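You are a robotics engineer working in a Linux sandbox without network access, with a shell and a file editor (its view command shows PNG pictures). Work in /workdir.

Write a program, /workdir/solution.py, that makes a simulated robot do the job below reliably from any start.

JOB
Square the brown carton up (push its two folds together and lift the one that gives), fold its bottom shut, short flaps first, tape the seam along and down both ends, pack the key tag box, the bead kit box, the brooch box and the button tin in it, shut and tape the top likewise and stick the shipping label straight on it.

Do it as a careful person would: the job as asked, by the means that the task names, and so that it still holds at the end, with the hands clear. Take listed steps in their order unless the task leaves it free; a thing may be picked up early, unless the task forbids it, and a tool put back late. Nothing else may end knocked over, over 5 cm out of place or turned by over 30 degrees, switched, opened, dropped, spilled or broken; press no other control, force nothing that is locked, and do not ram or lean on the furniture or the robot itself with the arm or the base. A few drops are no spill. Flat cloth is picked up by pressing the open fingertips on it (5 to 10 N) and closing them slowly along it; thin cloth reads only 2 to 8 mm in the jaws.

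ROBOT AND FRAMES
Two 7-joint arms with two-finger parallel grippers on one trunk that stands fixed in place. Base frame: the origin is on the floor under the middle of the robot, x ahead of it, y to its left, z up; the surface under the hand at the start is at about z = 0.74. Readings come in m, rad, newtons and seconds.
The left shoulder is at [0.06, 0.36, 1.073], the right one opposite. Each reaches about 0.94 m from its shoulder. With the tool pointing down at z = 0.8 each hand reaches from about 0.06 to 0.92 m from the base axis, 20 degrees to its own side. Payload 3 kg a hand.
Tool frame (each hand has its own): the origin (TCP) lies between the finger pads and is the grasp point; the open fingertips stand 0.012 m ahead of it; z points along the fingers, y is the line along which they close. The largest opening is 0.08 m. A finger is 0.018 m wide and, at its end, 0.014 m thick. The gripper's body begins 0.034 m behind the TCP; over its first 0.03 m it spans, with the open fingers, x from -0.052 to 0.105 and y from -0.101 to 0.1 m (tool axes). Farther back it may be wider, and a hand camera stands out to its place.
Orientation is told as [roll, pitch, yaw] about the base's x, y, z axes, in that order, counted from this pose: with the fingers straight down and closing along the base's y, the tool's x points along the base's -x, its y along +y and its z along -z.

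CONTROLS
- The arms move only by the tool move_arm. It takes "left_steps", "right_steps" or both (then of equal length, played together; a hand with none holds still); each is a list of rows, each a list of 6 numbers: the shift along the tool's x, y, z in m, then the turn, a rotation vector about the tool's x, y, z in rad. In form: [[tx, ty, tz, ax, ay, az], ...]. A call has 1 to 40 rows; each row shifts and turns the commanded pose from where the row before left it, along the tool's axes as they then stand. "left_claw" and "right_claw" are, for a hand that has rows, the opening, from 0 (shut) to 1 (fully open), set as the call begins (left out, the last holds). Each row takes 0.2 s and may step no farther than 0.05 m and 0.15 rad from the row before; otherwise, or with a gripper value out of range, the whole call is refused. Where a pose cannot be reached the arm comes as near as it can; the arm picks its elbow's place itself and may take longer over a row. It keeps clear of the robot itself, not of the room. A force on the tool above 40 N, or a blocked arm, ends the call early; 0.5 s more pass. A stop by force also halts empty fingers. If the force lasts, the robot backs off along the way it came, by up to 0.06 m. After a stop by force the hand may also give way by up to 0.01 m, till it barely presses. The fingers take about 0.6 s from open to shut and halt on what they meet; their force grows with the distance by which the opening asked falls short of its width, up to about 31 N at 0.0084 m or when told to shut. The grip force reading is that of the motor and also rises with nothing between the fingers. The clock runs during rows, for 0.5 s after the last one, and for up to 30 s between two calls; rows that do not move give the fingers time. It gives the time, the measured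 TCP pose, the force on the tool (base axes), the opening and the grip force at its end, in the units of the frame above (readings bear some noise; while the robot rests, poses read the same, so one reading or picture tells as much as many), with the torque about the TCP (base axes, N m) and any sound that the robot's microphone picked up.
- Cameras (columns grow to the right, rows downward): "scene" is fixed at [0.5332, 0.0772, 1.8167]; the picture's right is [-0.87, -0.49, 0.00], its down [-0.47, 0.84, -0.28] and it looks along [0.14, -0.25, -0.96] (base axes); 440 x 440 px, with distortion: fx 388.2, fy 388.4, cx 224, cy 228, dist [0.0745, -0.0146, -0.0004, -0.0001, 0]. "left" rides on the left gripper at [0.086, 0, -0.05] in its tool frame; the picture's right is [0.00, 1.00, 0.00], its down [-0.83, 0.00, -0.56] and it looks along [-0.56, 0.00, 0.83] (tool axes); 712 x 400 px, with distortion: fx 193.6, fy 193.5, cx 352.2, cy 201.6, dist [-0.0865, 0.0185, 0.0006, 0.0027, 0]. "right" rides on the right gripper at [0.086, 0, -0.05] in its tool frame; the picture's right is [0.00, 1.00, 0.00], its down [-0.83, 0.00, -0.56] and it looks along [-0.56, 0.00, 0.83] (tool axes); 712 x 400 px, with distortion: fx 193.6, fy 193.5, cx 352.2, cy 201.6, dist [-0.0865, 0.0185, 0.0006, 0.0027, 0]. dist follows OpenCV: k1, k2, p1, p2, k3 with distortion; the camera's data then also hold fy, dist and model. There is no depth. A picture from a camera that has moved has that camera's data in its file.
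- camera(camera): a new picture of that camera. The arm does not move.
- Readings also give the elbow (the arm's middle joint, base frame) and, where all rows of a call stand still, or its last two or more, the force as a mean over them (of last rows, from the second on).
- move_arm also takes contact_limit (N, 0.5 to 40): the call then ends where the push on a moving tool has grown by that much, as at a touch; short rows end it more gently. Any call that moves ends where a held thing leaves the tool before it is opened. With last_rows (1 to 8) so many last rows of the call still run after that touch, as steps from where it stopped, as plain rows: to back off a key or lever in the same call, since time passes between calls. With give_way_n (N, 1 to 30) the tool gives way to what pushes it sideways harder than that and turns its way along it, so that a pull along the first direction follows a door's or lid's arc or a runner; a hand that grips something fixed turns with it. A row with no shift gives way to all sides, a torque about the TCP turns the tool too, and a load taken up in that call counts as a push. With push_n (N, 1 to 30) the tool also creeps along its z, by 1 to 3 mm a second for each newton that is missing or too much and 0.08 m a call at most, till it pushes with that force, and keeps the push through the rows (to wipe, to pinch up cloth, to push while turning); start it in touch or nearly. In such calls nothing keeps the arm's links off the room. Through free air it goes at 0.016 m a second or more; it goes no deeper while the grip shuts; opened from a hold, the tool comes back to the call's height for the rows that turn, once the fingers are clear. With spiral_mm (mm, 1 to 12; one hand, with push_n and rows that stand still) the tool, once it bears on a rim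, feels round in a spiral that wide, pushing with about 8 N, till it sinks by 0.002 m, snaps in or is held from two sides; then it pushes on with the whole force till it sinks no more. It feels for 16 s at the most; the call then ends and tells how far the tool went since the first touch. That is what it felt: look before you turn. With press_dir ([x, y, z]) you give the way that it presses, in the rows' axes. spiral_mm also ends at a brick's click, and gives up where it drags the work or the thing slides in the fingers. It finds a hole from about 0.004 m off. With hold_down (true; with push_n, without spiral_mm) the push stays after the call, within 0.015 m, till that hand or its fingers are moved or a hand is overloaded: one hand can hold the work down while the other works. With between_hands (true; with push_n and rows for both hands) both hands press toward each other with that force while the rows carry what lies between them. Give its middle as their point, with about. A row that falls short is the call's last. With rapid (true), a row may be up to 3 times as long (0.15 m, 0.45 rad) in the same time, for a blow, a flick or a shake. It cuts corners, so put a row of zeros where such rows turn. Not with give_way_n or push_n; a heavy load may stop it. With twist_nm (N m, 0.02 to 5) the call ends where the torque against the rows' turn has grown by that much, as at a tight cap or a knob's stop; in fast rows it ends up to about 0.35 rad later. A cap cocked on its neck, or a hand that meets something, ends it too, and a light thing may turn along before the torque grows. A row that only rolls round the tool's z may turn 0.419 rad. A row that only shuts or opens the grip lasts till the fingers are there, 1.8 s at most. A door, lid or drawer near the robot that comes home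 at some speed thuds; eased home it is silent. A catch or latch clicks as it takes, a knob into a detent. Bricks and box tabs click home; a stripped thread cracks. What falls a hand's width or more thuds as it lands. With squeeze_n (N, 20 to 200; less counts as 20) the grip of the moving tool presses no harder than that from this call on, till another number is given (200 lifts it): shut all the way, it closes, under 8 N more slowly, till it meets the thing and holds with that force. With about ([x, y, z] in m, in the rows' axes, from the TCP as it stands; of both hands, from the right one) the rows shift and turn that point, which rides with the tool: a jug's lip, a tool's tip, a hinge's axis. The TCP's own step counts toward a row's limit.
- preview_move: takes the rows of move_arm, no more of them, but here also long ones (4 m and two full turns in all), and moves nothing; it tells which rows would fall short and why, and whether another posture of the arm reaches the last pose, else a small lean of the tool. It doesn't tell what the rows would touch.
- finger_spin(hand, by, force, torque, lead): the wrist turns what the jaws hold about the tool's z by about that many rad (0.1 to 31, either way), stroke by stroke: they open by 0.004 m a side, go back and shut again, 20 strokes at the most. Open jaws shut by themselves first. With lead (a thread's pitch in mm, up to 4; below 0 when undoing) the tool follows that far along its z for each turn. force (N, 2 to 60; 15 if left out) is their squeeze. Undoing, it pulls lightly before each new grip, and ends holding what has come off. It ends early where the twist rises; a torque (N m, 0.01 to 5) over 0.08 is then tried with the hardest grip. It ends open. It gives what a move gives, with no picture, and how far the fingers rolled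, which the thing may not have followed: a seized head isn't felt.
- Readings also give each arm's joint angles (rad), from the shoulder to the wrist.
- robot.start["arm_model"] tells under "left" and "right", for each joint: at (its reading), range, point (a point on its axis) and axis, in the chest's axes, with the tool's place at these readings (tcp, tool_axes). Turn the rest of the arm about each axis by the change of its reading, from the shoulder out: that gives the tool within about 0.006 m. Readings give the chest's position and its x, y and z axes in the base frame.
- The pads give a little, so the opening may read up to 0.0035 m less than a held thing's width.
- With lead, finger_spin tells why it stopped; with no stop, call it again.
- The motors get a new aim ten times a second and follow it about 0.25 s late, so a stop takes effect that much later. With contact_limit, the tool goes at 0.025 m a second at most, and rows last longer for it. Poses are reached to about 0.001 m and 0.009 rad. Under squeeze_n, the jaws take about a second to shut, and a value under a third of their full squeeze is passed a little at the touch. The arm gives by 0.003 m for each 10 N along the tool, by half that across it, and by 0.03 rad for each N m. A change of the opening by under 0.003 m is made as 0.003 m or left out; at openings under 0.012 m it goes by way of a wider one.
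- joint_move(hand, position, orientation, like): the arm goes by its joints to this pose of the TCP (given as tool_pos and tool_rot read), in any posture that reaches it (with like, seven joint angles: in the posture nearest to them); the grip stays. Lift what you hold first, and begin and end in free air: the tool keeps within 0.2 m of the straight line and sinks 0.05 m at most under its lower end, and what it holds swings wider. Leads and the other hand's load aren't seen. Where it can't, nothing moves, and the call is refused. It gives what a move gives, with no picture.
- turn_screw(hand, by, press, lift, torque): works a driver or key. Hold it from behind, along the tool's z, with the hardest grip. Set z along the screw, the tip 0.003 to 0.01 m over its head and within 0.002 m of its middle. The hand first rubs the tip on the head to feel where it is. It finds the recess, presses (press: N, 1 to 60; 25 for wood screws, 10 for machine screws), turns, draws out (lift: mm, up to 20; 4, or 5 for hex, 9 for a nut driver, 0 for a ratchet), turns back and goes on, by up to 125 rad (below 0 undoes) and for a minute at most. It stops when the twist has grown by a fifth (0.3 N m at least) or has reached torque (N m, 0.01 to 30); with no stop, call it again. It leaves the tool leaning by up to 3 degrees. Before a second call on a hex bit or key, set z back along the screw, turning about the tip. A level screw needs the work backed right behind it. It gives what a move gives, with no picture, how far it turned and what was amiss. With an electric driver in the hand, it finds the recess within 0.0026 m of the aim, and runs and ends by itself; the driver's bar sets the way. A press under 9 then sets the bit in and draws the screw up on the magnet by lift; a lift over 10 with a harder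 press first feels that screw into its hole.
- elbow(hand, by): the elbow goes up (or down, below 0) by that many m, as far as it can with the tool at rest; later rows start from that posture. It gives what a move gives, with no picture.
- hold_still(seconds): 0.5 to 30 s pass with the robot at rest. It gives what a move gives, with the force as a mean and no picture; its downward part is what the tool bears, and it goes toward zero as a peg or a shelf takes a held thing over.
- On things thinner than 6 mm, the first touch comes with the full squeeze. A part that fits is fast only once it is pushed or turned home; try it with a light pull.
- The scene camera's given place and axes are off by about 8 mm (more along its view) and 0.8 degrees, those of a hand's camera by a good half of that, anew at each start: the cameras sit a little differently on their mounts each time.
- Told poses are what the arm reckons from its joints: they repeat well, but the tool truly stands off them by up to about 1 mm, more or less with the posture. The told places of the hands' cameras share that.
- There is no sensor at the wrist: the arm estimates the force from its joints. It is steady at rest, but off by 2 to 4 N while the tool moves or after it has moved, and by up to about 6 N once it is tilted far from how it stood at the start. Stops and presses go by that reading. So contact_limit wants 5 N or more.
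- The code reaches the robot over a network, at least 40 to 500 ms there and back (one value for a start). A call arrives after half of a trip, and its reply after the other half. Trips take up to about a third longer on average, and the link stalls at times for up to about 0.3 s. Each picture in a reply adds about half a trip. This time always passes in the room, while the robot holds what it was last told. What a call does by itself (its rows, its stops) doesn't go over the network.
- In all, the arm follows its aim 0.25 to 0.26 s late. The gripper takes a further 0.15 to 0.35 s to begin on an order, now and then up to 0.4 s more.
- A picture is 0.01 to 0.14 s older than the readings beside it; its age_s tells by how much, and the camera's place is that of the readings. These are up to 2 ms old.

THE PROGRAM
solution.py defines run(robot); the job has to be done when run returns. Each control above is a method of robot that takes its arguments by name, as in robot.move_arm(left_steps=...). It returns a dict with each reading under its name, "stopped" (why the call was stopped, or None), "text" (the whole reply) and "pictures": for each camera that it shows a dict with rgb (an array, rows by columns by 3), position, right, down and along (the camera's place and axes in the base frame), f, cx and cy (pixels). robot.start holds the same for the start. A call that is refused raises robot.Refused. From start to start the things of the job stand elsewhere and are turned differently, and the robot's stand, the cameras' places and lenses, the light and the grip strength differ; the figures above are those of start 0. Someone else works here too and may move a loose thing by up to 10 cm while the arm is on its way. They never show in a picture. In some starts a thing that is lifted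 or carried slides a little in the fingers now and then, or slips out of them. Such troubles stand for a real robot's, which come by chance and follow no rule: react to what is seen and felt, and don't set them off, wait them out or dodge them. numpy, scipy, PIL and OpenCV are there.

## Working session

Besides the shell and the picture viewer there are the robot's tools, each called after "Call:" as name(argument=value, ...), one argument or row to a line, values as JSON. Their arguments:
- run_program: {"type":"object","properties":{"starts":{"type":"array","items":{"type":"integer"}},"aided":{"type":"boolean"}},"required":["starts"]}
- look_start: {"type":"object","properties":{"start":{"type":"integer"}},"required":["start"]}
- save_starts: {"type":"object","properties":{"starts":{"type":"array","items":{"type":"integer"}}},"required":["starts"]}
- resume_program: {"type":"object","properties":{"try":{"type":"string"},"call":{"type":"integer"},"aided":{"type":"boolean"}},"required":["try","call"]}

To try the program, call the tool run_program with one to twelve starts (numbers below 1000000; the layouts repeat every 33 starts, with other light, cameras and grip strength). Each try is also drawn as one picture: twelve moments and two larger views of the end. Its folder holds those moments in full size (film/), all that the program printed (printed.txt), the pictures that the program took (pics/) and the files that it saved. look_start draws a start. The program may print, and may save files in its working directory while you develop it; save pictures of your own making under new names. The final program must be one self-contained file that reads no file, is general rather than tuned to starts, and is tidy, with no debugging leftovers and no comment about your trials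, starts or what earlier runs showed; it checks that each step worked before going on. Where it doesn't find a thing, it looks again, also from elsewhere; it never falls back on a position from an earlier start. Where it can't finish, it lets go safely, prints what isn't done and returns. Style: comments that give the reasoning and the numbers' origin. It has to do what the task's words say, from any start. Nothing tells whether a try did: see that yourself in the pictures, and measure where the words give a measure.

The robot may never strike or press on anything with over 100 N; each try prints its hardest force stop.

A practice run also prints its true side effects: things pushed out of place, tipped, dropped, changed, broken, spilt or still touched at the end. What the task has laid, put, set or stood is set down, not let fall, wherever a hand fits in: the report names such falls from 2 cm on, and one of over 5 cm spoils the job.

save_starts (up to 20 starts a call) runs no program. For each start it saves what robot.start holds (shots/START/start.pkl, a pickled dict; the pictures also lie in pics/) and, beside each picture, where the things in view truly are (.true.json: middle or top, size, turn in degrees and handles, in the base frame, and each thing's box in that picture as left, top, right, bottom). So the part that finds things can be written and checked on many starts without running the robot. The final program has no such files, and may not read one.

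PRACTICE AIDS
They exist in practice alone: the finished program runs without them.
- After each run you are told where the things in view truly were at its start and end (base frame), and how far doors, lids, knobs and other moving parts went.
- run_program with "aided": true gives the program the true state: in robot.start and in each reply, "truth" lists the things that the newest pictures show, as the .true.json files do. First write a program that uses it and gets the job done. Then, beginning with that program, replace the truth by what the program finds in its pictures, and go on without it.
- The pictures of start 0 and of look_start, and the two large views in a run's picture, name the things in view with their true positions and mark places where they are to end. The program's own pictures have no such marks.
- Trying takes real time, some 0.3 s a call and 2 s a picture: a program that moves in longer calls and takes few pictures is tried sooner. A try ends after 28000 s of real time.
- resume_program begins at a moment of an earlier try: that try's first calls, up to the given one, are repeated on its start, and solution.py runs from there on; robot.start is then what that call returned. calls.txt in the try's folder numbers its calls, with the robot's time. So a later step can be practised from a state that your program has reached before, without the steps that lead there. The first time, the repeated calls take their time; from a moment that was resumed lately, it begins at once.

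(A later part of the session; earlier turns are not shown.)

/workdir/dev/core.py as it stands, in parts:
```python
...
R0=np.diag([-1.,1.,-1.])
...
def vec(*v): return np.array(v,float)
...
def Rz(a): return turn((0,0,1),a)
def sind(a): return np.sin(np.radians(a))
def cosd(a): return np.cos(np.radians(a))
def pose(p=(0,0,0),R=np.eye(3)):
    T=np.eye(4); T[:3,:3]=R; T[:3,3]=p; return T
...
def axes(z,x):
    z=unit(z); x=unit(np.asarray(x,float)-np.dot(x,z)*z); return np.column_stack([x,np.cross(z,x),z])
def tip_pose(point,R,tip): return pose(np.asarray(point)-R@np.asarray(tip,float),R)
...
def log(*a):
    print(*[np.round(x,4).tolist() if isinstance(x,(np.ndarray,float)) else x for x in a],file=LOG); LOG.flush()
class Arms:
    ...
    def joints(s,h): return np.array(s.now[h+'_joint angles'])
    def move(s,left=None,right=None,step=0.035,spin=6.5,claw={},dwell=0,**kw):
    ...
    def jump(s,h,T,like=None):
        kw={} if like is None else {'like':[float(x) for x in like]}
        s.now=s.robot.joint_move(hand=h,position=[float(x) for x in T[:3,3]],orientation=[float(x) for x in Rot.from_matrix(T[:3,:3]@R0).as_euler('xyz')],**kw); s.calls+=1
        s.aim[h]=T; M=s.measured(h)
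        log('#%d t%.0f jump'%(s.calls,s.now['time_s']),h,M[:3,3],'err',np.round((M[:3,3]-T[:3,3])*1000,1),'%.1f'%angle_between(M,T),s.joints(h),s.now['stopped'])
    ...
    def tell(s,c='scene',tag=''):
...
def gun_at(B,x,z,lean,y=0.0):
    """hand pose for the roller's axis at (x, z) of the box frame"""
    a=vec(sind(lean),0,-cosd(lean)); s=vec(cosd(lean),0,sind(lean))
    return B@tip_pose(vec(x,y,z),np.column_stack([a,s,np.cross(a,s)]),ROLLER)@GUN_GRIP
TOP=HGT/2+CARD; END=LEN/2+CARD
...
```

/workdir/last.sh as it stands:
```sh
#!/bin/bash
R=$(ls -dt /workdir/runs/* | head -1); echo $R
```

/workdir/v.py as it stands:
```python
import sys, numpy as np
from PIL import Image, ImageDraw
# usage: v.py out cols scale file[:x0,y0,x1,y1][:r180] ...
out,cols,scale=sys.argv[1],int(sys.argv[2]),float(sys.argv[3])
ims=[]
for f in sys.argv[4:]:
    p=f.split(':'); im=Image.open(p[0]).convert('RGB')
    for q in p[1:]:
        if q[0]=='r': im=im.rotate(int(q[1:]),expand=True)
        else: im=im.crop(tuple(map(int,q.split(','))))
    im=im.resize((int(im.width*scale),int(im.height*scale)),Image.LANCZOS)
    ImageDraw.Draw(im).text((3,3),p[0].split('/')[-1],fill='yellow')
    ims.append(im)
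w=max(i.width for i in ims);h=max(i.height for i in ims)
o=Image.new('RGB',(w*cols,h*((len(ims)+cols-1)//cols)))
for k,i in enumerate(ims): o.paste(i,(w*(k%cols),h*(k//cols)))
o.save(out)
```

```bash
cd /workdir; cat > lg.sh <<'E'
#!/bin/bash
R=$(/workdir/last.sh); echo $R; sed -E 's/brown carton/C/; s/red tape gun/G/; s/ err \[[^]]*\] [0-9.]+//; s/, /,/g' $R/log.txt | cut -c1-${1:-200}; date
E
./lg.sh 200 | sed -E 's/(bato|rito|riwa|lebo|ribo|frto|leto)=-?[0-9]+ ?//g'; P=$(./last.sh)/pics; python v.py tmp/a.png 3 0.75 $(ls $P/*.png | tail -12)
```

```text
/workdir/runs/032_start4
  TRUTH#1  babo=86 bawa=90 C [0.614,-0.074,0.866] yaw -180.0 tilt 90 frbo=88 G [0.684,-0.149,1.084] yaw -4.0 tilt 86 
#2 t346 R [0.604,-0.1526,1.12] F [1.0,0.9,2.7] T [0.25,-0.51,-0.05] w 0.0252 24.3
   >> heard: rip
  TRUTH#3  babo=87 bawa=90 C [0.614,-0.076,0.866] yaw -180.0 tilt 90 frbo=88 G [0.645,-0.152,1.082] yaw -5.0 tilt 86 
#4 t348 L [0.5589,-0.1539,0.9653] F [-0.6,1.9,0.1] T [-0.37,-0.14,-0.38] w 0.0799 0.0
  TRUTH#5  babo=87 bawa=90 C [0.614,-0.076,0.866] yaw -180.0 tilt 90 frbo=88 G [0.645,-0.152,1.082] yaw -5.0 tilt 86 
#6 t354 L [0.4988,0.0378,0.999] F [-2.4,-0.2,2.8] T [0.27,-0.09,0.07] w 0.0799 0.0
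   >> heard: rip
  TRUTH#7  babo=89 bawa=90 C [0.614,-0.078,0.866] yaw -180.0 tilt 90 frbo=90 G [0.643,-0.154,1.081] yaw -8.0 tilt 86 
[-0.922,0.911,1.312,2.238,-2.356,-0.105,-1.984]
#8 t356 R [0.5637,-0.152,1.1166] F [0.1,1.2,2.4] T [0.16,-0.55,0.01] w 0.0235 25.4
   >> heard: rip,rip
  TRUTH#9  babo=89 bawa=90 C [0.614,-0.078,0.866] yaw -180.0 tilt 90 frbo=90 G [0.605,-0.153,1.079] yaw -7.0 tilt 86 
[-1.025,-0.262,1.065,2.328,1.573,1.333,0.532]
#10 t360 R [0.4917,-0.1518,1.1052] F [-1.7,0.8,3.0] T [-0.07,-0.38,-0.21] w 0.0228 25.3
   >> heard: rip,rip
  TRUTH#11  babo=89 bawa=90 C [0.614,-0.078,0.866] yaw -180.0 tilt 90 frbo=90 G [0.537,-0.153,1.074] yaw -6.0 tilt 86 
[-0.84,-0.562,0.876,2.599,1.751,1.477,0.346]
#12 t364 R [0.4231,-0.1524,1.0887] F [-1.1,1.8,0.6] T [-0.04,-0.41,-0.21] w 0.0224 24.9
   >> heard: rip,rip,rip
  TRUTH#13  babo=89 bawa=90 C [0.614,-0.077,0.866] yaw -180.0 tilt 90 frbo=90 G [0.473,-0.154,1.065] yaw -5.0 tilt 87 
[-0.674,-0.806,0.775,2.857,1.885,1.548,0.185]
#14 t367 R [0.3627,-0.1506,1.0645] F [-1.6,0.8,-3.2] T [-0.06,-0.05,-0.2] w 0.0221 24.9
   >> heard: rip
  TRUTH#15  babo=89 bawa=90 C [0.621,-0.077,0.866] yaw -180.0 tilt 90 frbo=90 G [0.415,-0.152,1.047] yaw -5.0 tilt 88 
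[0.632,-0.789,-0.323,3.03,1.74,0.728,-0.171]
#16 t371 R [0.3348,-0.1515,1.0389] F [-0.3,1.0,-3.8] T [0.01,0.16,0.06] w 0.0221 25.1
  TRUTH#17  babo=89 bawa=90 C [0.621,-0.077,0.866] yaw -180.0 tilt 90 frbo=90 G [0.389,-0.153,1.03] yaw -4.0 tilt 88 
   !! SHORT right [1.278,-1.222,-0.986,3.032,1.983,0.11,-0.927] [0.3348,-0.1515,1.0389] [0.3321,-0.152,1.0011] 2.4203
#18 t372 R [0.3348,-0.1515,1.0389] F [-0.2,1.0,-3.8] T [0.03,0.17,0.08] w 0.0221 25.1
  TRUTH#19  babo=89 bawa=90 C [0.621,-0.077,0.866] yaw -180.0 tilt 90 frbo=90 G [0.389,-0.153,1.03] yaw -4.0 tilt 88 
[1.278,-1.222,-0.986,3.032,1.983,0.11,-0.927]
   !! SHORT right [1.278,-1.222,-0.986,3.032,1.983,0.11,-0.927] [0.3348,-0.1515,1.0389] [0.3321,-0.152,0.9711] 2.3856
#20 t373 R [0.3348,-0.1515,1.0389] F [-0.3,0.9,-3.9] T [0.06,0.14,0.06] w 0.0221 24.7
  TRUTH#21  babo=89 bawa=90 C [0.621,-0.077,0.866] yaw -180.0 tilt 90 frbo=90 G [0.389,-0.153,1.03] yaw -4.0 tilt 88 
  TRUTH#22  babo=89 bawa=90 C [0.621,-0.077,0.866] yaw -180.0 tilt 90 frbo=90 G [0.389,-0.153,1.03] yaw -4.0 tilt 88 
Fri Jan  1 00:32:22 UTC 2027
```

View /workdir/tmp/a.png

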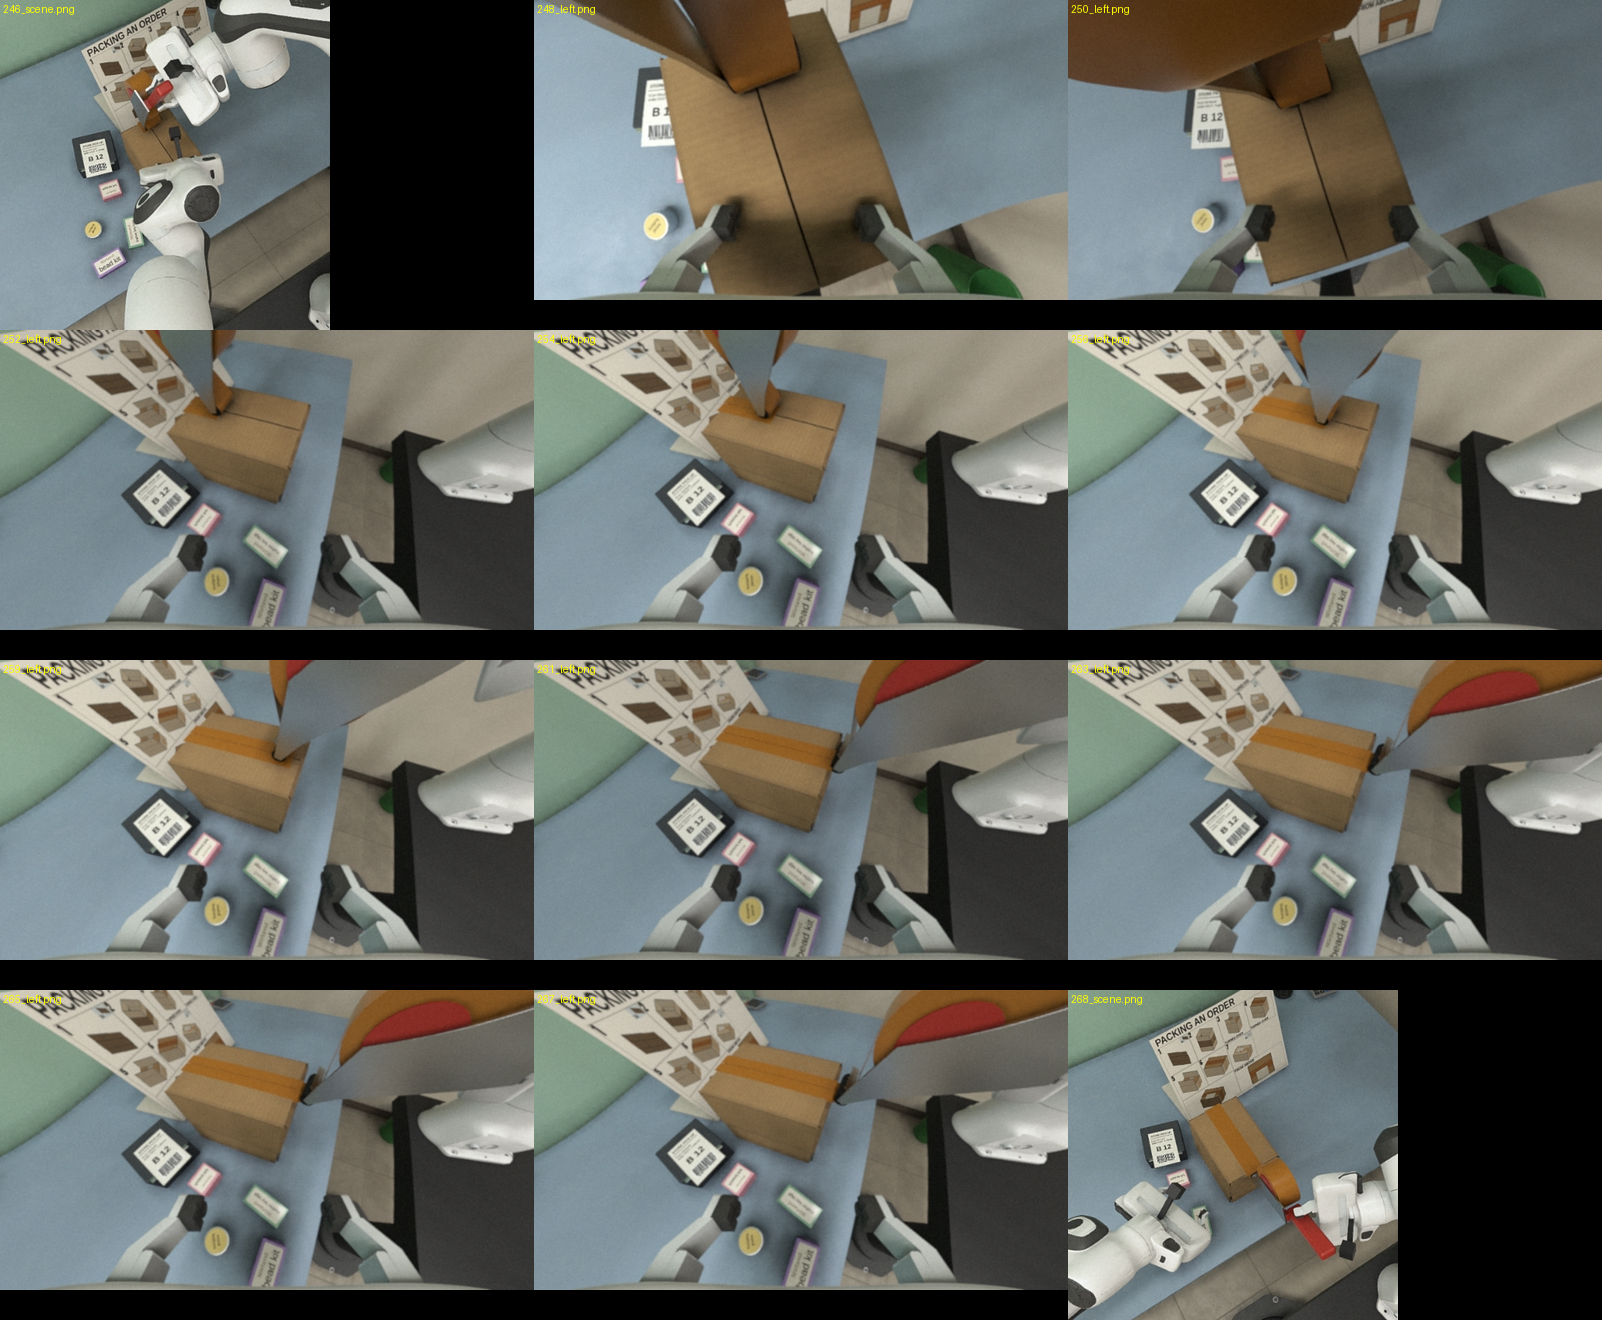

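```bash
cd /workdir; P=runs/032_start4/pics; C=:280,40,500,220; python v.py tmp/a.png 3 2.4 $P/256_left.png$C $P/258_left.png$C $P/261_left.png$C $P/263_left.png$C $P/268_scene.png:120,130,340,310 2>&1 | tail -1; ls $P | grep png | tail -12; tail -24 runs/032_start4/calls.txt | tr '\n' ';'; cat kt.py dev/kin.py
```

```text
FileNotFoundError: [Errno 2] No such file or directory: 'runs/032_start4/pics/258_left.png'
246_scene.png
248_left.png
250_left.png
252_left.png
254_left.png
256_left.png
259_left.png
261_left.png
263_left.png
265_left.png
267_left.png
268_scene.png
199 341.3 s camera;200 343.1 s move_arm;201 343.1 s camera;202 345.6 s move_arm;203 345.6 s camera;204 348.1 s move_arm;205 348.2 s camera;206 354.0 s move_arm;207 354.1 s camera;208 356.5 s move_arm;209 356.5 s camera;210 360.1 s move_arm;211 360.1 s camera;212 363.7 s move_arm;213 363.8 s camera;214 367.0 s move_arm;215 367.1 s camera;216 371.1 s move_arm;217 371.1 s camera;218 371.9 s move_arm;219 371.9 s camera;220 372.7 s move_arm;221 372.8 s camera;222 372.9 s camera;import os; os.chdir('/workdir/tmp')
exec(open('/workdir/dev/core.py').read()); exec(open('/workdir/dev/kin.py').read())
S=pickle.load(open('/workdir/shots/1/start.pkl','rb'))
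CH={h:Chain(S['arm_model'][h]) for h in HANDS}
np.set_printoptions(precision=2,suppress=True,linewidth=160)
def track(h,path,q=None,show=1,name=''):
    c=CH[h]; q=c.q0 if q is None else q
    T=c.fk(q)[0]; worst=0; mm=9
    for k,B in enumerate(path):
        n=max(1,int(max(np.linalg.norm(B[:3,3]-T[:3,3])/0.04,angle_between(T,B)/10)))
        for i in range(n):
            q,e=c.ik(blend(T,B,(i+1)/n),q,iters=14)
            worst=max(worst,e); mm=min(mm,c.margin(q).min())
        q,e=c.ik(B,q,iters=30); T=B
        if show:
            M,P,Ax=c.fk(q); print(name,h,k,q,'err %.3f'%e,'margin %.2f j%d'%(c.margin(q).min(),c.margin(q).argmin()+1),'elbow',P[3],'wrist',P[4])
    return q,worst,mm
exec(open('/workdir/dev/cam.py').read())
def loadview(f):
    f=f if f.startswith('/') else '/workdir/'+f
    d=json.load(open(f.replace('.png','.json'))); d['rgb']=np.array(Image.open(f).convert('RGB')); return View(d)
def grid(im,xr,yr,res,st=0.02,flip=True):
    im=im.copy()
    if flip: im=np.ascontiguousarray(im[::-1])
    H=im.shape[0]; o=im.copy()
    for x in np.arange(np.ceil(xr[0]/st)*st,xr[1],st):
        u=int(round((x-xr[0])/res)); cv2.line(o,(u,0),(u,H),(255,255,255),1); cv2.putText(im,'%d'%round(x*1000),(u+2,10),0,0.33,(255,255,0),1)
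    for y in np.arange(np.ceil(yr[0]/st)*st,yr[1],st):
        v=int(round((y-yr[0])/res)); v=H-1-v if flip else v; cv2.line(o,(0,v),(im.shape[1],v),(255,255,255),1); cv2.putText(im,'%d'%round(y*1000),(2,v-2),0,0.33,(255,255,0),1)
    return cv2.addWeighted(im,0.8,o,0.2,0)
def save(name,im): Image.fromarray(im).save('/workdir/tmp/'+name)
def best(h,T,n=12,seed=0):
    c=CH[h]; rng=np.random.default_rng(seed); out=[]
    for i in range(n):
        q0=c.q0 if i==0 else np.clip(c.q0+rng.normal(0,0.9,7),c.lo,c.hi)
        q,e=c.ik(T,q0,iters=70)
        if e<1e-3: out.append((c.margin(q).min(),q))
    out.sort(key=lambda x:-x[0]); return out
class Chain:
    def __init__(s,m,chest=vec(0,0,1.073)):
        s.q0=np.array(m['at']); s.lo,s.hi=np.array(m['range']).T
        s.pts=np.array(m['point'])+chest; s.ax=np.array(m['axis']); s.ax/=np.linalg.norm(s.ax,axis=1)[:,None]
        R=np.array(m['tool_axes']).T; u,_,v=np.linalg.svd(R); s.T0=pose(np.array(m['tcp'])+chest,u@v)
    def fk(s,q):
        T=np.eye(4); P=[];Ax=[]
        Rs=Rot.from_rotvec(s.ax*(q-s.q0)[:,None]).as_matrix()
        for i in range(7):
            P.append(T[:3,:3]@s.pts[i]+T[:3,3]); Ax.append(T[:3,:3]@s.ax[i])
            T=T@pose(s.pts[i]-Rs[i]@s.pts[i],Rs[i])
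        return T@s.T0,np.array(P),np.array(Ax)
    def ik(s,T,q,iters=60,null=0.3):
        q=np.array(q,float); mid=(s.lo+s.hi)/2; half=(s.hi-s.lo)/2
        for it in range(iters):
            M,P,Ax=s.fk(q)
            e=np.r_[T[:3,3]-M[:3,3],0.3*Rot.from_matrix(T[:3,:3]@M[:3,:3].T).as_rotvec()]
            J=np.vstack([np.cross(Ax,M[:3,3]-P).T,0.3*Ax.T])
            Jp=J.T@np.linalg.inv(J@J.T+1e-4*np.eye(6))
            u=(q-mid)/half
            g=-u**5/half
            dq=Jp@e
            if it<iters-8: dq=dq+(np.eye(7)-Jp@J)@g*null
            n=np.abs(dq).max()
            q=np.clip(q+dq*min(1,0.3/max(n,1e-9)),s.lo,s.hi)
        return q,np.linalg.norm(e)
    def margin(s,q): return np.minimum(q-s.lo,s.hi-q)
```

```bash
cd /workdir; P=runs/032_start4/pics; C=:280,40,500,220; python v.py tmp/a.png 3 2.4 $P/256_left.png$C $P/259_left.png$C $P/261_left.png$C $P/263_left.png$C $P/268_scene.png:120,130,340,310
```

```text
(no output)
```

View /workdir/tmp/a.png

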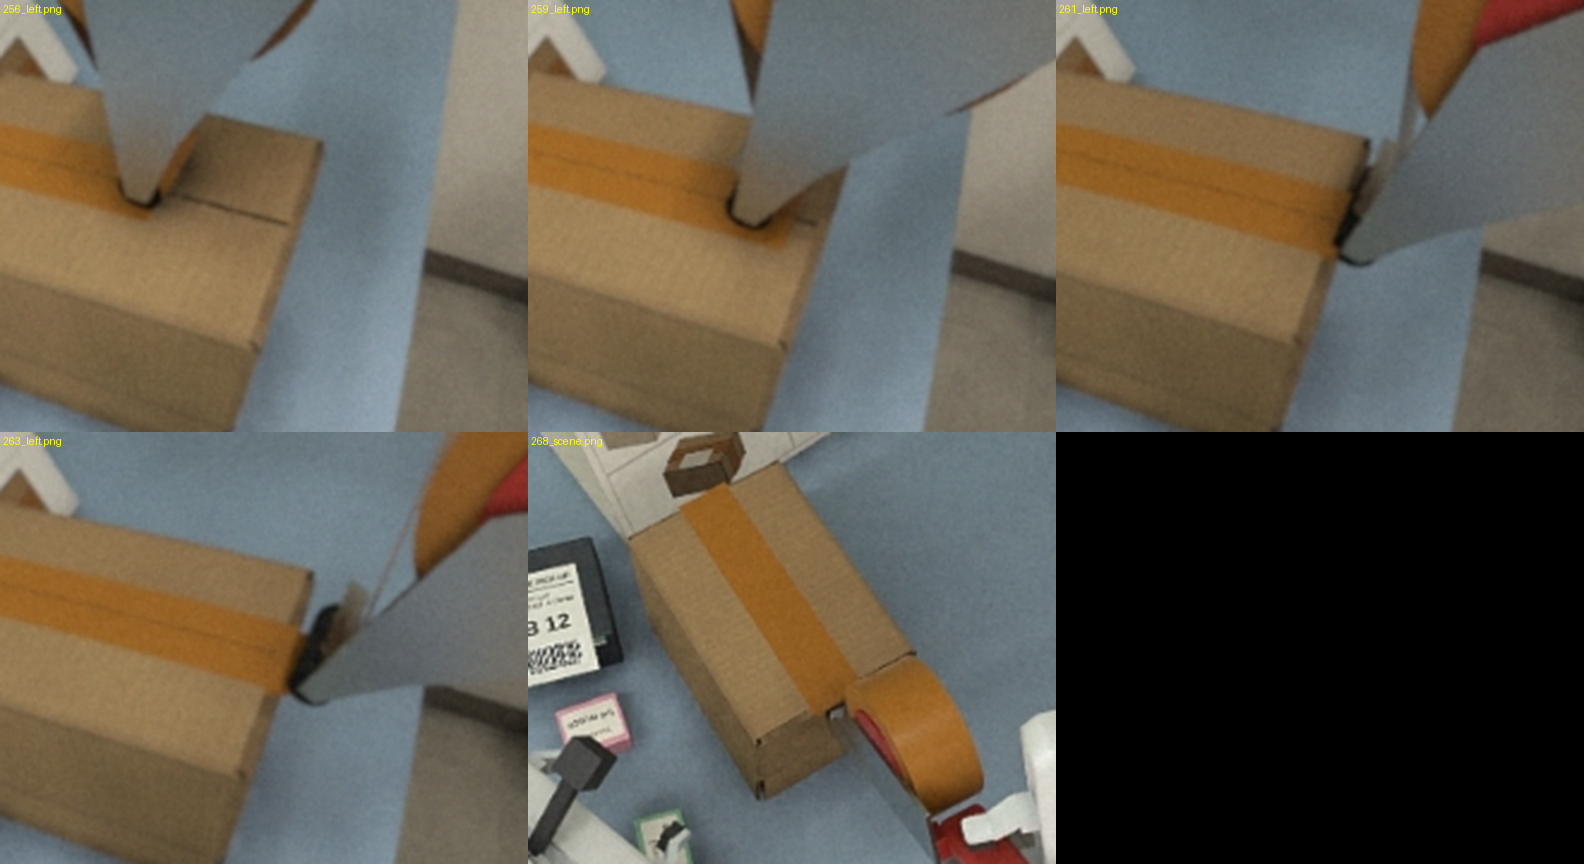

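```bash
cd /workdir; cat >> dev/core.py <<'E'
def hold_side(B,x,z,y=0.058,tilt=35):
    return B@tip_pose(vec(x,y,TOP+z),axes(vec(0,-cosd(tilt),-sind(tilt)),(0,0,1)),(-0.009,0,0.012))
E
cat > dev/e21.py <<'E'
def run(robot):
    b=Arms(robot); b.strict=False
    B=pose((0.6215,-0.1535,0.866))
    b.move(right=gun_at(B,-END-RR-0.005,TOP+0.003,50),step=0.01,spin=3)
    b.jump('left',pose((0.55,0.1,1.05),Rz(-90)@R0),like=(0,0.3,0,1.8,0,1.2,-1.5))
    b.move(left=pose((0.76,0.04,0.99),Rz(-140)@R0)); b.tell('left')
    b.move(left=pose((0.6,0.1,1.05),Rz(-90)@R0))
    b.move(left=hold_side(B,-0.02,0.04),claw={'left':0.06}); log(b.joints('left'))
    b.move(left=hold_side(B,-0.02,-0.005),step=0.008); b.tell('left')
    b.move(right=gun_at(B,-END-RR+0.004,TOP-0.005,50),step=0.005); b.tell('left')
    b.move(right=gun_at(B,-END-RR+0.004,TOP-0.03,50),step=0.005); b.tell('left'); log(b.joints('right'))
    b.move(right=gun_at(B,-END-RR+0.004,TOP-0.06,50),step=0.005); b.tell('left'); log(b.joints('right'))
    for l in (42,34,26):
        b.move(right=gun_at(B,-END-RR+0.002,TOP-0.06,l),spin=1.5); b.tell('left')
    b.move(right=gun_at(B,-END-RR-0.02,TOP-0.06,26),step=0.004); b.tell('left')
    b.move(right=gun_at(B,-END-RR-0.04,TOP-0.06,26),step=0.004); b.tell('left'); b.tell('scene')
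E
cat dev/core.py dev/e21.py > solution.py
```

```text
(no output)
```

Call:
resume_program(
  try="032_start4",
  call=216,
  aided=true,
)

```text
start 4: the program ran to its end; ended at 403 s after 25 calls; force stops 0; side effects: order carton front bottom is still touched; order tape gun is still touched; picture: runs/033_start4/film.png
truly, at the start (base frame, m): brown carton middle [0.578, -0.154, 0.742], turned -99.0 degrees; key tag box middle [0.502, 0.026, 0.754], turned -16.0 degrees; brown carton inside top [0.533, -0.147, 0.818], turned -99.0 degrees; bead kit box middle [0.46, 0.125, 0.757], turned -90.0 degrees; brooch box middle [0.652, 0.025, 0.756], turned 80.0 degrees; button tin middle [0.568, 0.123, 0.754], turned 123.0 degrees; shipping label middle [0.746, 0.017, 0.815], turned -105.0 degrees; brown carton back wall middle [0.554, -0.302, 0.751], turned to 178.0 degrees (shut 90.0, open 0.0); brown carton back top flap middle [0.642, -0.316, 0.751], turned to 0.0 degrees (shut 90.0, open 0.0); brown carton back bottom flap middle [0.467, -0.288, 0.751], turned to 0.0 degrees (shut 90.0, open 0.0); brown carton front top flap middle [0.665, -0.168, 0.742], turned to 0.0 degrees (shut 90.0, open 0.0); brown carton left wall middle [0.583, -0.119, 0.748], turned to 2.0 degrees (shut 90.0, open 0.0); brown carton front bottom flap middle [0.49, -0.14, 0.742], turned to 0.0 degrees (shut 90.0, open 0.0); brown carton left top flap middle [0.667, -0.132, 0.748], turned to 0.0 degrees (shut 90.0, open 0.0); label feeder middle [0.771, 0.01, 0.777], turned -105.0 degrees; red tape gun middle [0.596, -0.574, 0.769], turned 10.0 degrees
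truly, at the end (base frame, m): brown carton middle [0.638, -0.077, 0.866], turned -177.0 degrees; key tag box middle [0.502, 0.026, 0.754], turned -16.0 degrees; brown carton inside top [0.642, -0.154, 0.911], turned -177.0 degrees; bead kit box middle [0.46, 0.125, 0.757], turned -90.0 degrees; brooch box middle [0.652, 0.025, 0.756], turned 80.0 degrees; button tin middle [0.568, 0.123, 0.754], turned 123.0 degrees; shipping label middle [0.746, 0.017, 0.815], turned -105.0 degrees; brown carton front bottom flap middle [0.64, -0.116, 0.917], turned to 89.9 degrees (shut 90.0, open 0.0); brown carton right bottom flap middle [0.569, -0.158, 0.913], turned to 89.7 degrees (shut 90.0, open 0.0); red tape gun middle [0.441, -0.154, 1.006], turned -9.0 degrees; brown carton back bottom flap middle [0.645, -0.193, 0.918], turned to 89.1 degrees (shut 90.0, open 0.0); brown carton right wall middle [0.531, -0.161, 0.866], turned to 90.0 degrees (shut 90.0, open 0.0); brown carton left bottom flap middle [0.716, -0.15, 0.913], turned to 89.8 degrees (shut 90.0, open 0.0); brown carton front top flap middle [0.638, -0.078, 0.778], turned to 0.1 degrees (shut 90.0, open 0.0); brown carton back wall middle [0.647, -0.231, 0.866], turned to 90.0 degrees (shut 90.0, open 0.0); brown carton right top flap middle [0.531, -0.16, 0.782], turned to 0.7 degrees (shut 90.0, open 0.0)
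truly, parts that move: brown carton back wall turns from 90 (shut) to 0 (open) degrees: 178 at the start, 90 to 178 on the way, 90 at the end; brown carton back top flap turns from 90 (shut) to 0 (open) degrees: 0 at the start, 0 to 0 on the way, 0 at the end; brown carton back bottom flap turns from 90 (shut) to 0 (open) degrees: 0 at the start, 0 to 89.1 on the way, 89.1 at the end; brown carton front top flap turns from 90 (shut) to 0 (open) degrees: 0 at the start, 0 to 2.8 on the way, 0.1 at the end; brown carton left wall turns from 90 (shut) to 0 (open) degrees: 2 at the start, 2 to 90 on the way, 90 at the end; brown carton front bottom flap turns from 90 (shut) to 0 (open) degrees: 0 at the start, 0 to 89.9 on the way, 89.9 at the end; brown carton left top flap turns from 90 (shut) to 0 (open) degrees: 0 at the start, 0 to 0.1 on the way, 0.1 at the end; brown carton right bottom flap turns from 90 (shut) to 0 (open) degrees: 89.5 at the start, 89.5 to 89.7 on the way, 89.7 at the end
```

```bash
cd /workdir; ./lg.sh 200 | sed -E 's/(bato|rito|riwa|lebo|ribo|frto|leto|bawa)=-?[0-9]+ ?//g'; P=$(./last.sh)/pics; python v.py tmp/a.png 3 0.75 $(ls $P/*.png | tail -11)
```

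```text
/workdir/runs/033_start4
#1 t373 R [0.3662,-0.154,1.0719] F [-0.9,0.2,-5.2] T [0.0,0.08,-0.2] w 0.0221 24.3
#2 t377 jump left [0.5499,0.0998,1.0499] [0.283,0.04,0.208,2.077,-0.009,1.021,-1.075] None
#3 t379 L [0.7604,0.0398,0.9907] F [-0.5,-0.2,-1.2] T [-0.08,-0.2,-0.01] w 0.0799 0.1
  TRUTH#4  babo=89 C [0.621,-0.077,0.866] yaw -180.0 tilt 90 frbo=90 lewa=90 G [0.417,-0.155,1.051] yaw -5.0 tilt 87
#5 t382 L [0.5997,0.0998,1.0494] F [-0.1,-1.3,-0.9] T [0.0,-0.26,-0.1] w 0.0799 0.0
#6 t388 L [0.6017,-0.0908,0.9742] F [-2.7,0.0,2.8] T [0.08,-0.14,0.17] w 0.0598 0.1
[0.489,0.457,0.108,1.848,1.349,0.737,1.117]
#7 t390 L [0.6021,-0.0912,0.9327] F [-3.0,-1.5,9.7] T [0.18,-0.09,0.27] w 0.0598 0.0
  TRUTH#8  babo=89 C [0.621,-0.077,0.866] yaw -180.0 tilt 90 frbo=90 G [0.417,-0.155,1.051] yaw -5.0 tilt 87 
#9 t391 R [0.3743,-0.1532,1.0637] F [-4.0,1.4,-4.1] T [-0.02,0.36,-0.21] w 0.0221 25.1
  TRUTH#10  babo=89 C [0.624,-0.077,0.866] yaw -179.0 tilt 90 frbo=90 lewa=90 G [0.425,-0.154,1.042] yaw -5.0 tilt 87 
#11 t392 R [0.3745,-0.1531,1.0381] F [-3.3,2.4,-3.8] T [-0.01,0.46,-0.08] w 0.0221 25.2
  TRUTH#12  babo=89 C [0.624,-0.077,0.866] yaw -179.0 tilt 90 frbo=90 lewa=90 G [0.426,-0.155,1.016] yaw -5.0 tilt 87 
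[1.55,-1.403,-1.161,2.85,1.895,-0.211,-0.792]
#13 t394 R [0.3753,-0.1529,1.0083] F [-2.5,2.1,-2.8] T [-0.06,0.2,-0.04] w 0.0221 25.1
  TRUTH#14  babo=89 C [0.625,-0.077,0.866] yaw -179.0 tilt 90 frbo=90 G [0.426,-0.154,0.986] yaw -5.0 tilt 87 
[1.538,-1.339,-1.269,2.848,1.936,-0.117,-0.927]
#15 t396 R [0.395,-0.153,1.0249] F [-1.0,1.2,-4.2] T [0.01,0.04,-0.28] w 0.0221 25.0
  TRUTH#16  babo=89 C [0.625,-0.077,0.866] yaw -179.0 tilt 90 frbo=90 G [0.443,-0.154,0.996] yaw -5.0 tilt 87 
#17 t398 R [0.4191,-0.1527,1.0379] F [-4.1,1.5,-2.1] T [-0.18,0.17,-0.29] w 0.0221 25.0
   >> heard: snap
  TRUTH#18  babo=89 C [0.629,-0.078,0.866] yaw -178.0 tilt 90 frbo=90 lewa=90 G [0.462,-0.154,1.002] yaw -7.0 tilt 87 
#19 t400 R [0.4439,-0.1526,1.0474] F [-4.9,1.6,-0.8] T [-0.02,0.18,-0.18] w 0.0221 24.5
  TRUTH#20  babo=89 C [0.638,-0.077,0.866] yaw -177.0 tilt 90 frbo=90 G [0.482,-0.154,1.007] yaw -9.0 tilt 86 
#21 t402 R [0.4226,-0.1533,1.0471] F [-0.6,1.4,-2.4] T [0.0,0.06,-0.06] w 0.0221 24.7
  TRUTH#22  babo=89 C [0.638,-0.077,0.866] yaw -177.0 tilt 90 frbo=90 G [0.461,-0.155,1.006] yaw -9.0 tilt 86 
#23 t403 R [0.4033,-0.1529,1.0465] F [-0.8,0.6,-2.1] T [0.06,0.1,-0.05] w 0.0221 25.6
  TRUTH#24  babo=89 C [0.638,-0.077,0.866] yaw -177.0 tilt 90 frbo=90 G [0.441,-0.154,1.006] yaw -9.0 tilt 86 
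  TRUTH#25  babo=89 C [0.638,-0.077,0.866] yaw -177.0 tilt 90 frbo=90 G [0.441,-0.154,1.006] yaw -9.0 tilt 86 
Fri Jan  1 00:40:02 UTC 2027
```

View /workdir/tmp/a.png

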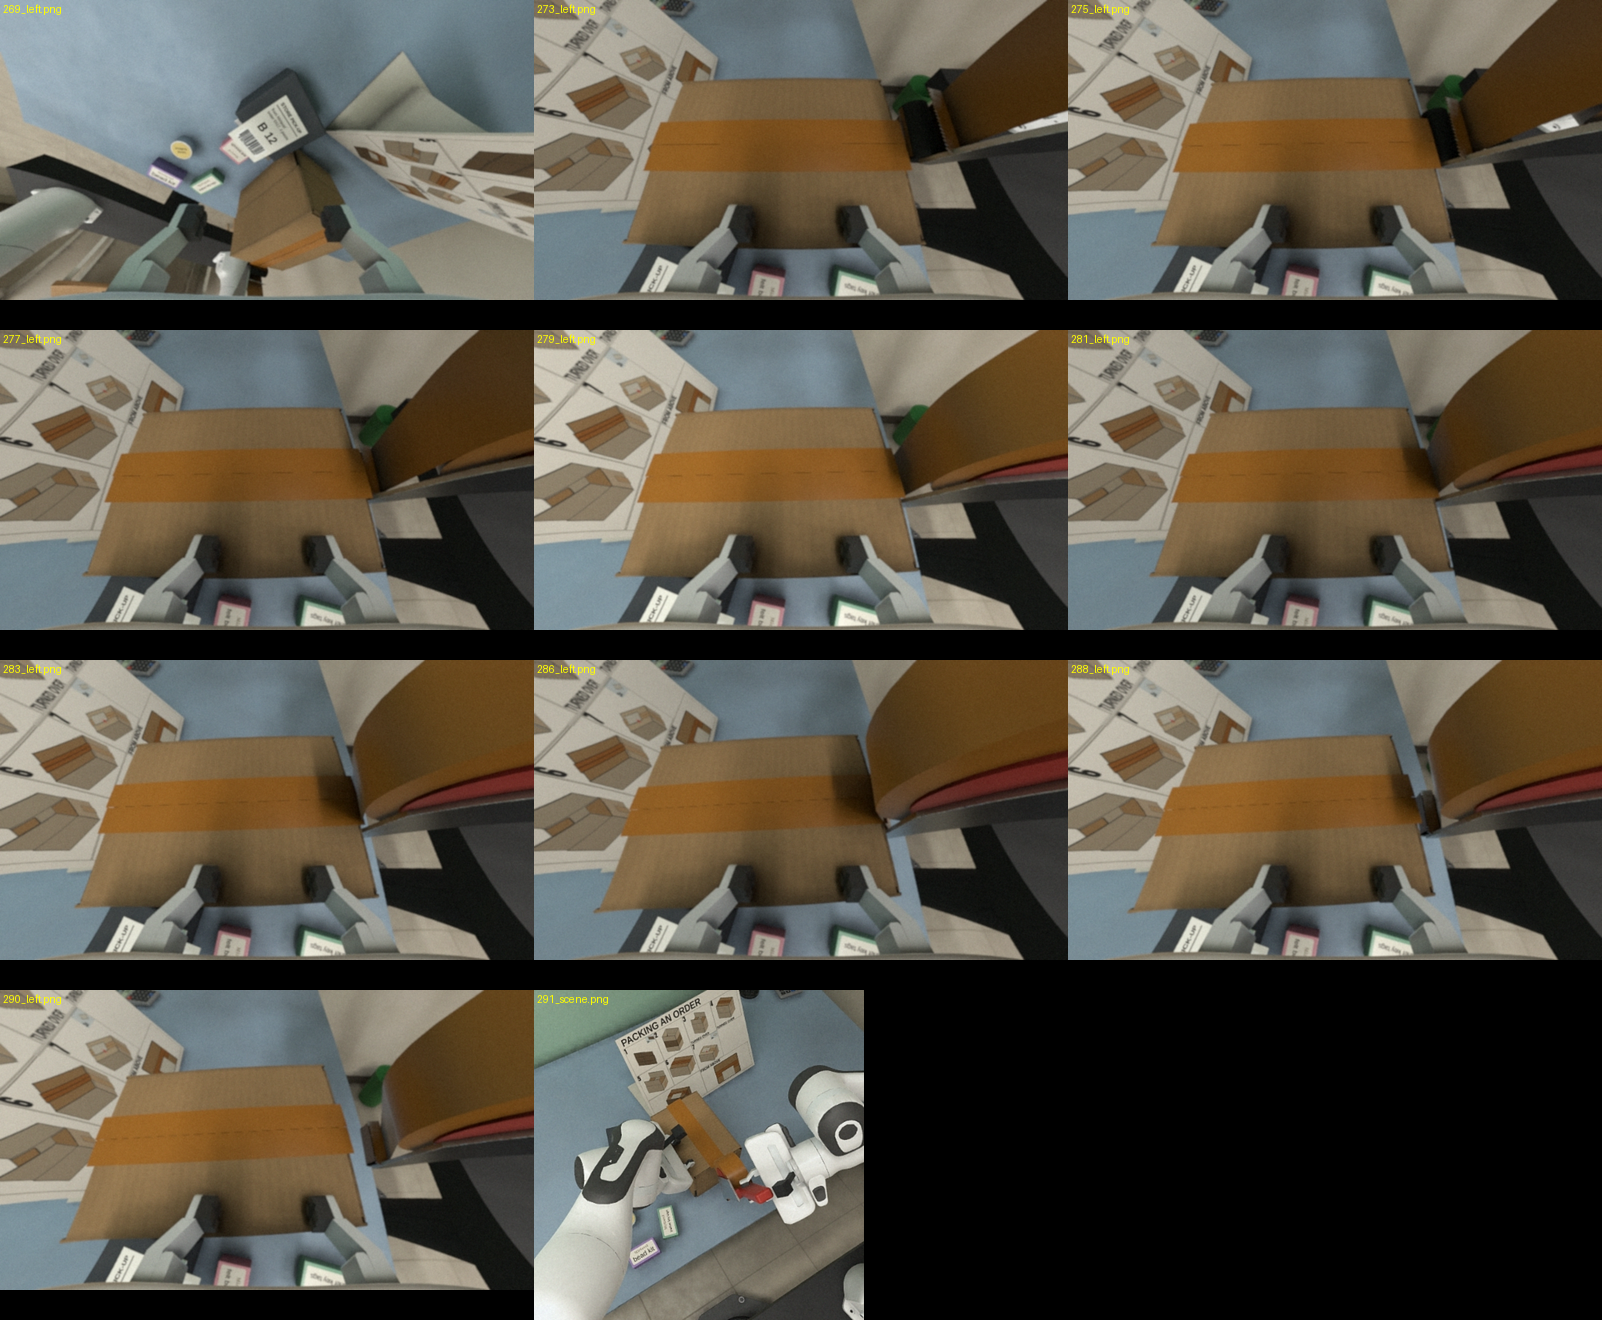

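```bash
cd /workdir; P=runs/033_start4/pics; python v.py tmp/a.png 3 3 $P/269_left.png:290,190,470,370 $P/273_left.png:440,80,620,260 $P/275_left.png:440,80,620,260 $P/277_left.png:420,90,600,270 $P/290_left.png:320,90,500,270 $P/273_left.png:110,110,290,290; python v.py tmp/b.png 1 4 $P/291_scene.png:130,110,330,310
```

```text
(no output)
```

View /workdir/tmp/a.png

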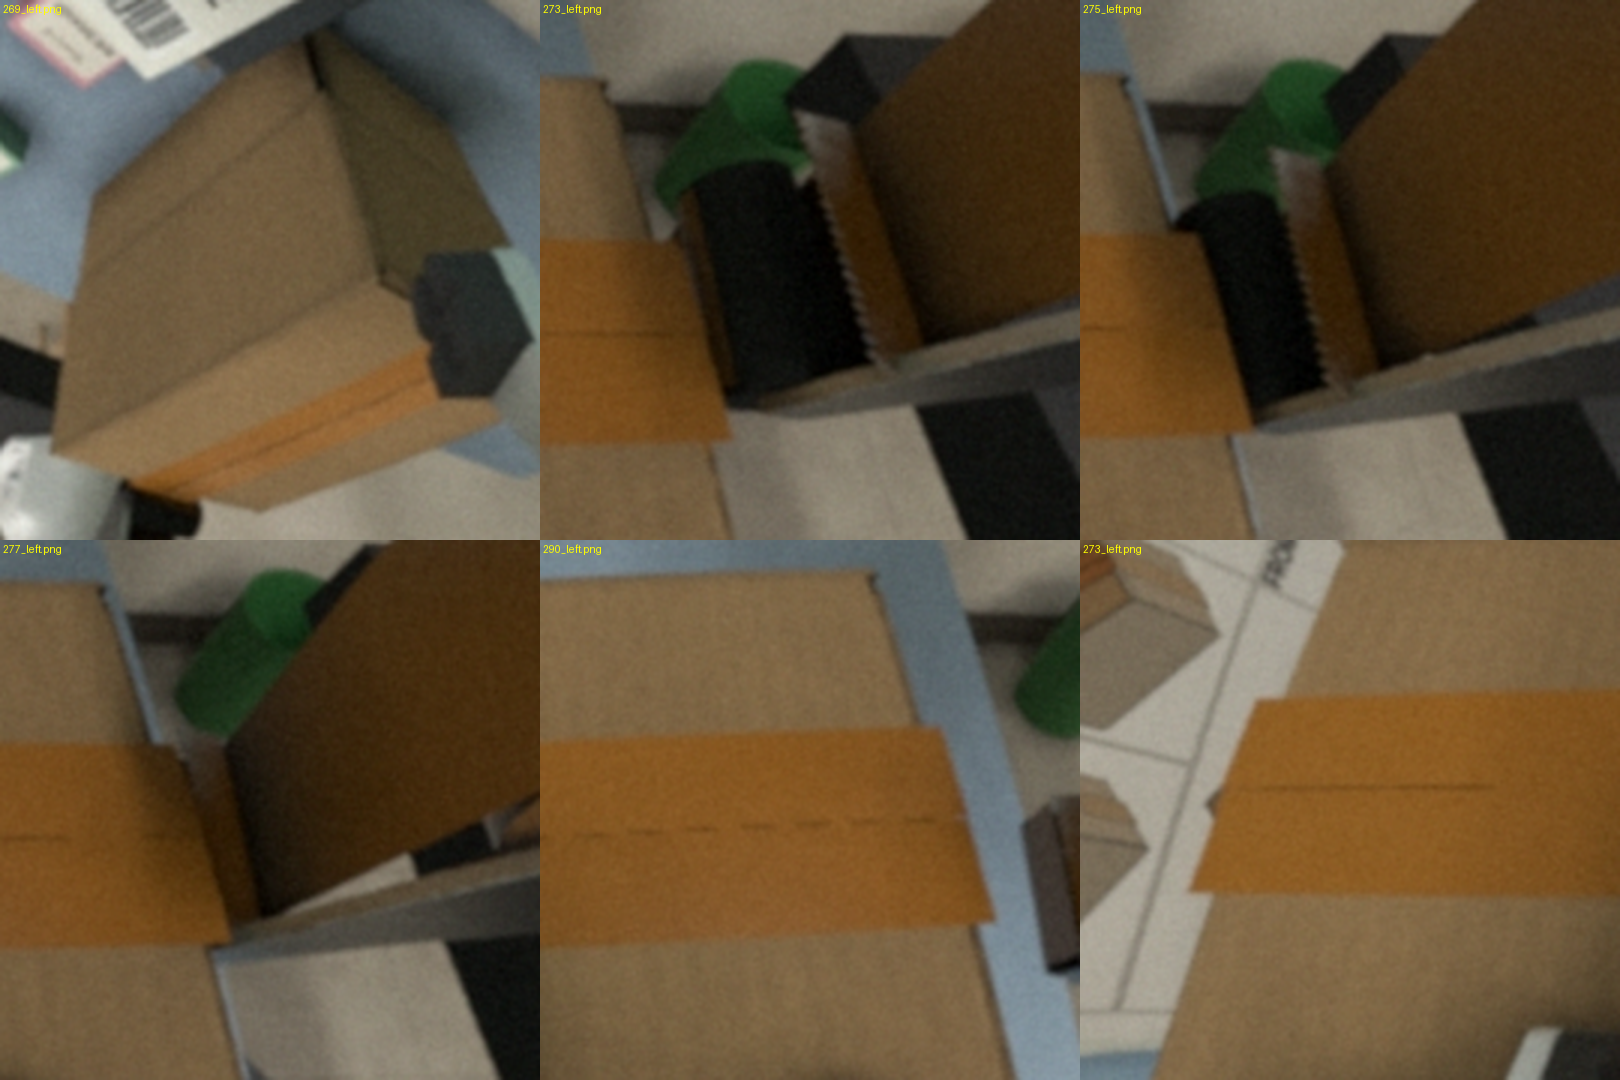

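```bash
cd /workdir; sed -n '216,228p' runs/033_start4/calls.txt | tr '\n' ';'; cat > dev/e22.py <<'E'
def run(robot):
    b=Arms(robot); b.strict=False
    B=pose((0.6215,-0.1535,0.866))
    b.move(left=hold_side(B,-0.02,-0.011),step=0.003)
    for d in (0.004,0.006,0.008,0.010):
        b.move(right=gun_at(B,-END-RR+d,TOP-0.012,52),step=0.005)
    for z in (0.02,0.03,0.04,0.05,0.06):
        b.move(right=gun_at(B,-END-RR+0.010,TOP-z,52),step=0.005)
    b.tell('left')
    for l in (48,45,42,39,36,33):
        b.move(right=gun_at(B,-END-RR+0.008,TOP-0.06,l),spin=1.5)
    b.move(right=gun_at(B,-END-RR-0.02,TOP-0.05,40),step=0.004); b.tell('left')
    b.move(left=hold_side(B,-0.02,0.1))
    b.move(right=gun_at(B,-END-RR-0.02,TOP+0.05,20,y=-0.2))
    b.move(left=pose((0.42,-0.06,0.98),axes((0.4,-0.2,-0.8),(-1,0,0)))); b.tell('left'); b.tell('scene')
E
cat dev/core.py dev/e22.py > solution.py
```

```text
216 371.1 s move_arm;217 372.6 s move_arm;218 377.2 s joint_move;219 379.3 s move_arm;220 379.4 s camera;221 381.6 s move_arm;222 387.7 s move_arm;223 389.5 s move_arm;224 389.5 s camera;225 390.7 s move_arm;226 390.8 s camera;227 392.3 s move_arm;228 392.4 s camera;
```

Call:
resume_program(
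  try="033_start4",
  call=223,
  aided=true,
)

```text
start 4: the program ran to its end; ended at 415 s after 24 calls; force stops 0; side effects: order tape gun is still touched; picture: runs/034_start4/film.png
truly, at the start (base frame, m): brown carton middle [0.578, -0.154, 0.742], turned -99.0 degrees; key tag box middle [0.502, 0.026, 0.754], turned -16.0 degrees; brown carton inside top [0.533, -0.147, 0.818], turned -99.0 degrees; bead kit box middle [0.46, 0.125, 0.757], turned -90.0 degrees; brooch box middle [0.652, 0.025, 0.756], turned 80.0 degrees; button tin middle [0.568, 0.123, 0.754], turned 123.0 degrees; shipping label middle [0.746, 0.017, 0.815], turned -105.0 degrees; brown carton back wall middle [0.554, -0.302, 0.751], turned to 178.0 degrees (shut 90.0, open 0.0); brown carton back top flap middle [0.642, -0.316, 0.751], turned to 0.0 degrees (shut 90.0, open 0.0); brown carton back bottom flap middle [0.467, -0.288, 0.751], turned to 0.0 degrees (shut 90.0, open 0.0); brown carton front top flap middle [0.665, -0.168, 0.742], turned to 0.0 degrees (shut 90.0, open 0.0); brown carton left wall middle [0.583, -0.119, 0.748], turned to 2.0 degrees (shut 90.0, open 0.0); brown carton front bottom flap middle [0.49, -0.14, 0.742], turned to 0.0 degrees (shut 90.0, open 0.0); brown carton left top flap middle [0.667, -0.132, 0.748], turned to 0.0 degrees (shut 90.0, open 0.0); label feeder middle [0.771, 0.01, 0.777], turned -105.0 degrees; red tape gun middle [0.596, -0.574, 0.769], turned 10.0 degrees
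truly, at the end (base frame, m): brown carton middle [0.623, -0.077, 0.866], turned -179.0 degrees; key tag box middle [0.502, 0.026, 0.754], turned -16.0 degrees; brown carton inside top [0.624, -0.153, 0.911], turned -179.0 degrees; bead kit box middle [0.46, 0.125, 0.757], turned -90.0 degrees; brooch box middle [0.652, 0.025, 0.756], turned 80.0 degrees; button tin middle [0.568, 0.123, 0.754], turned 123.0 degrees; shipping label middle [0.746, 0.017, 0.815], turned -105.0 degrees; red tape gun middle [0.444, -0.229, 1.045], turned -6.0 degrees; brown carton right wall middle [0.512, -0.155, 0.866], turned to 90.0 degrees (shut 90.0, open 0.0); brown carton right bottom flap middle [0.55, -0.154, 0.913], turned to 89.7 degrees (shut 90.0, open 0.0); brown carton front bottom flap middle [0.623, -0.115, 0.917], turned to 89.9 degrees (shut 90.0, open 0.0); brown carton right top flap middle [0.513, -0.155, 0.782], turned to 0.7 degrees (shut 90.0, open 0.0); brown carton back bottom flap middle [0.625, -0.192, 0.918], turned to 89.1 degrees (shut 90.0, open 0.0); brown carton front top flap middle [0.623, -0.077, 0.778], turned to 0.7 degrees (shut 90.0, open 0.0); brown carton back wall middle [0.625, -0.23, 0.866], turned to 90.0 degrees (shut 90.0, open 0.0); brown carton left bottom flap middle [0.698, -0.153, 0.913], turned to 89.8 degrees (shut 90.0, open 0.0)
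truly, parts that move: brown carton back wall turns from 90 (shut) to 0 (open) degrees: 178 at the start, 90 to 178 on the way, 90 at the end; brown carton back top flap turns from 90 (shut) to 0 (open) degrees: 0 at the start, 0 to 0 on the way, 0 at the end; brown carton back bottom flap turns from 90 (shut) to 0 (open) degrees: 0 at the start, 0 to 89.1 on the way, 89.1 at the end; brown carton front top flap turns from 90 (shut) to 0 (open) degrees: 0 at the start, 0 to 0.7 on the way, 0.7 at the end; brown carton left wall turns from 90 (shut) to 0 (open) degrees: 2 at the start, 2 to 90 on the way, 90 at the end; brown carton front bottom flap turns from 90 (shut) to 0 (open) degrees: 0 at the start, 0 to 89.9 on the way, 89.9 at the end; brown carton left top flap turns from 90 (shut) to 0 (open) degrees: 0 at the start, 0 to 0 on the way, 0 at the end; brown carton right bottom flap turns from 90 (shut) to 0 (open) degrees: 89.7 at the start, 89.7 to 89.7 on the way, 89.7 at the end
```

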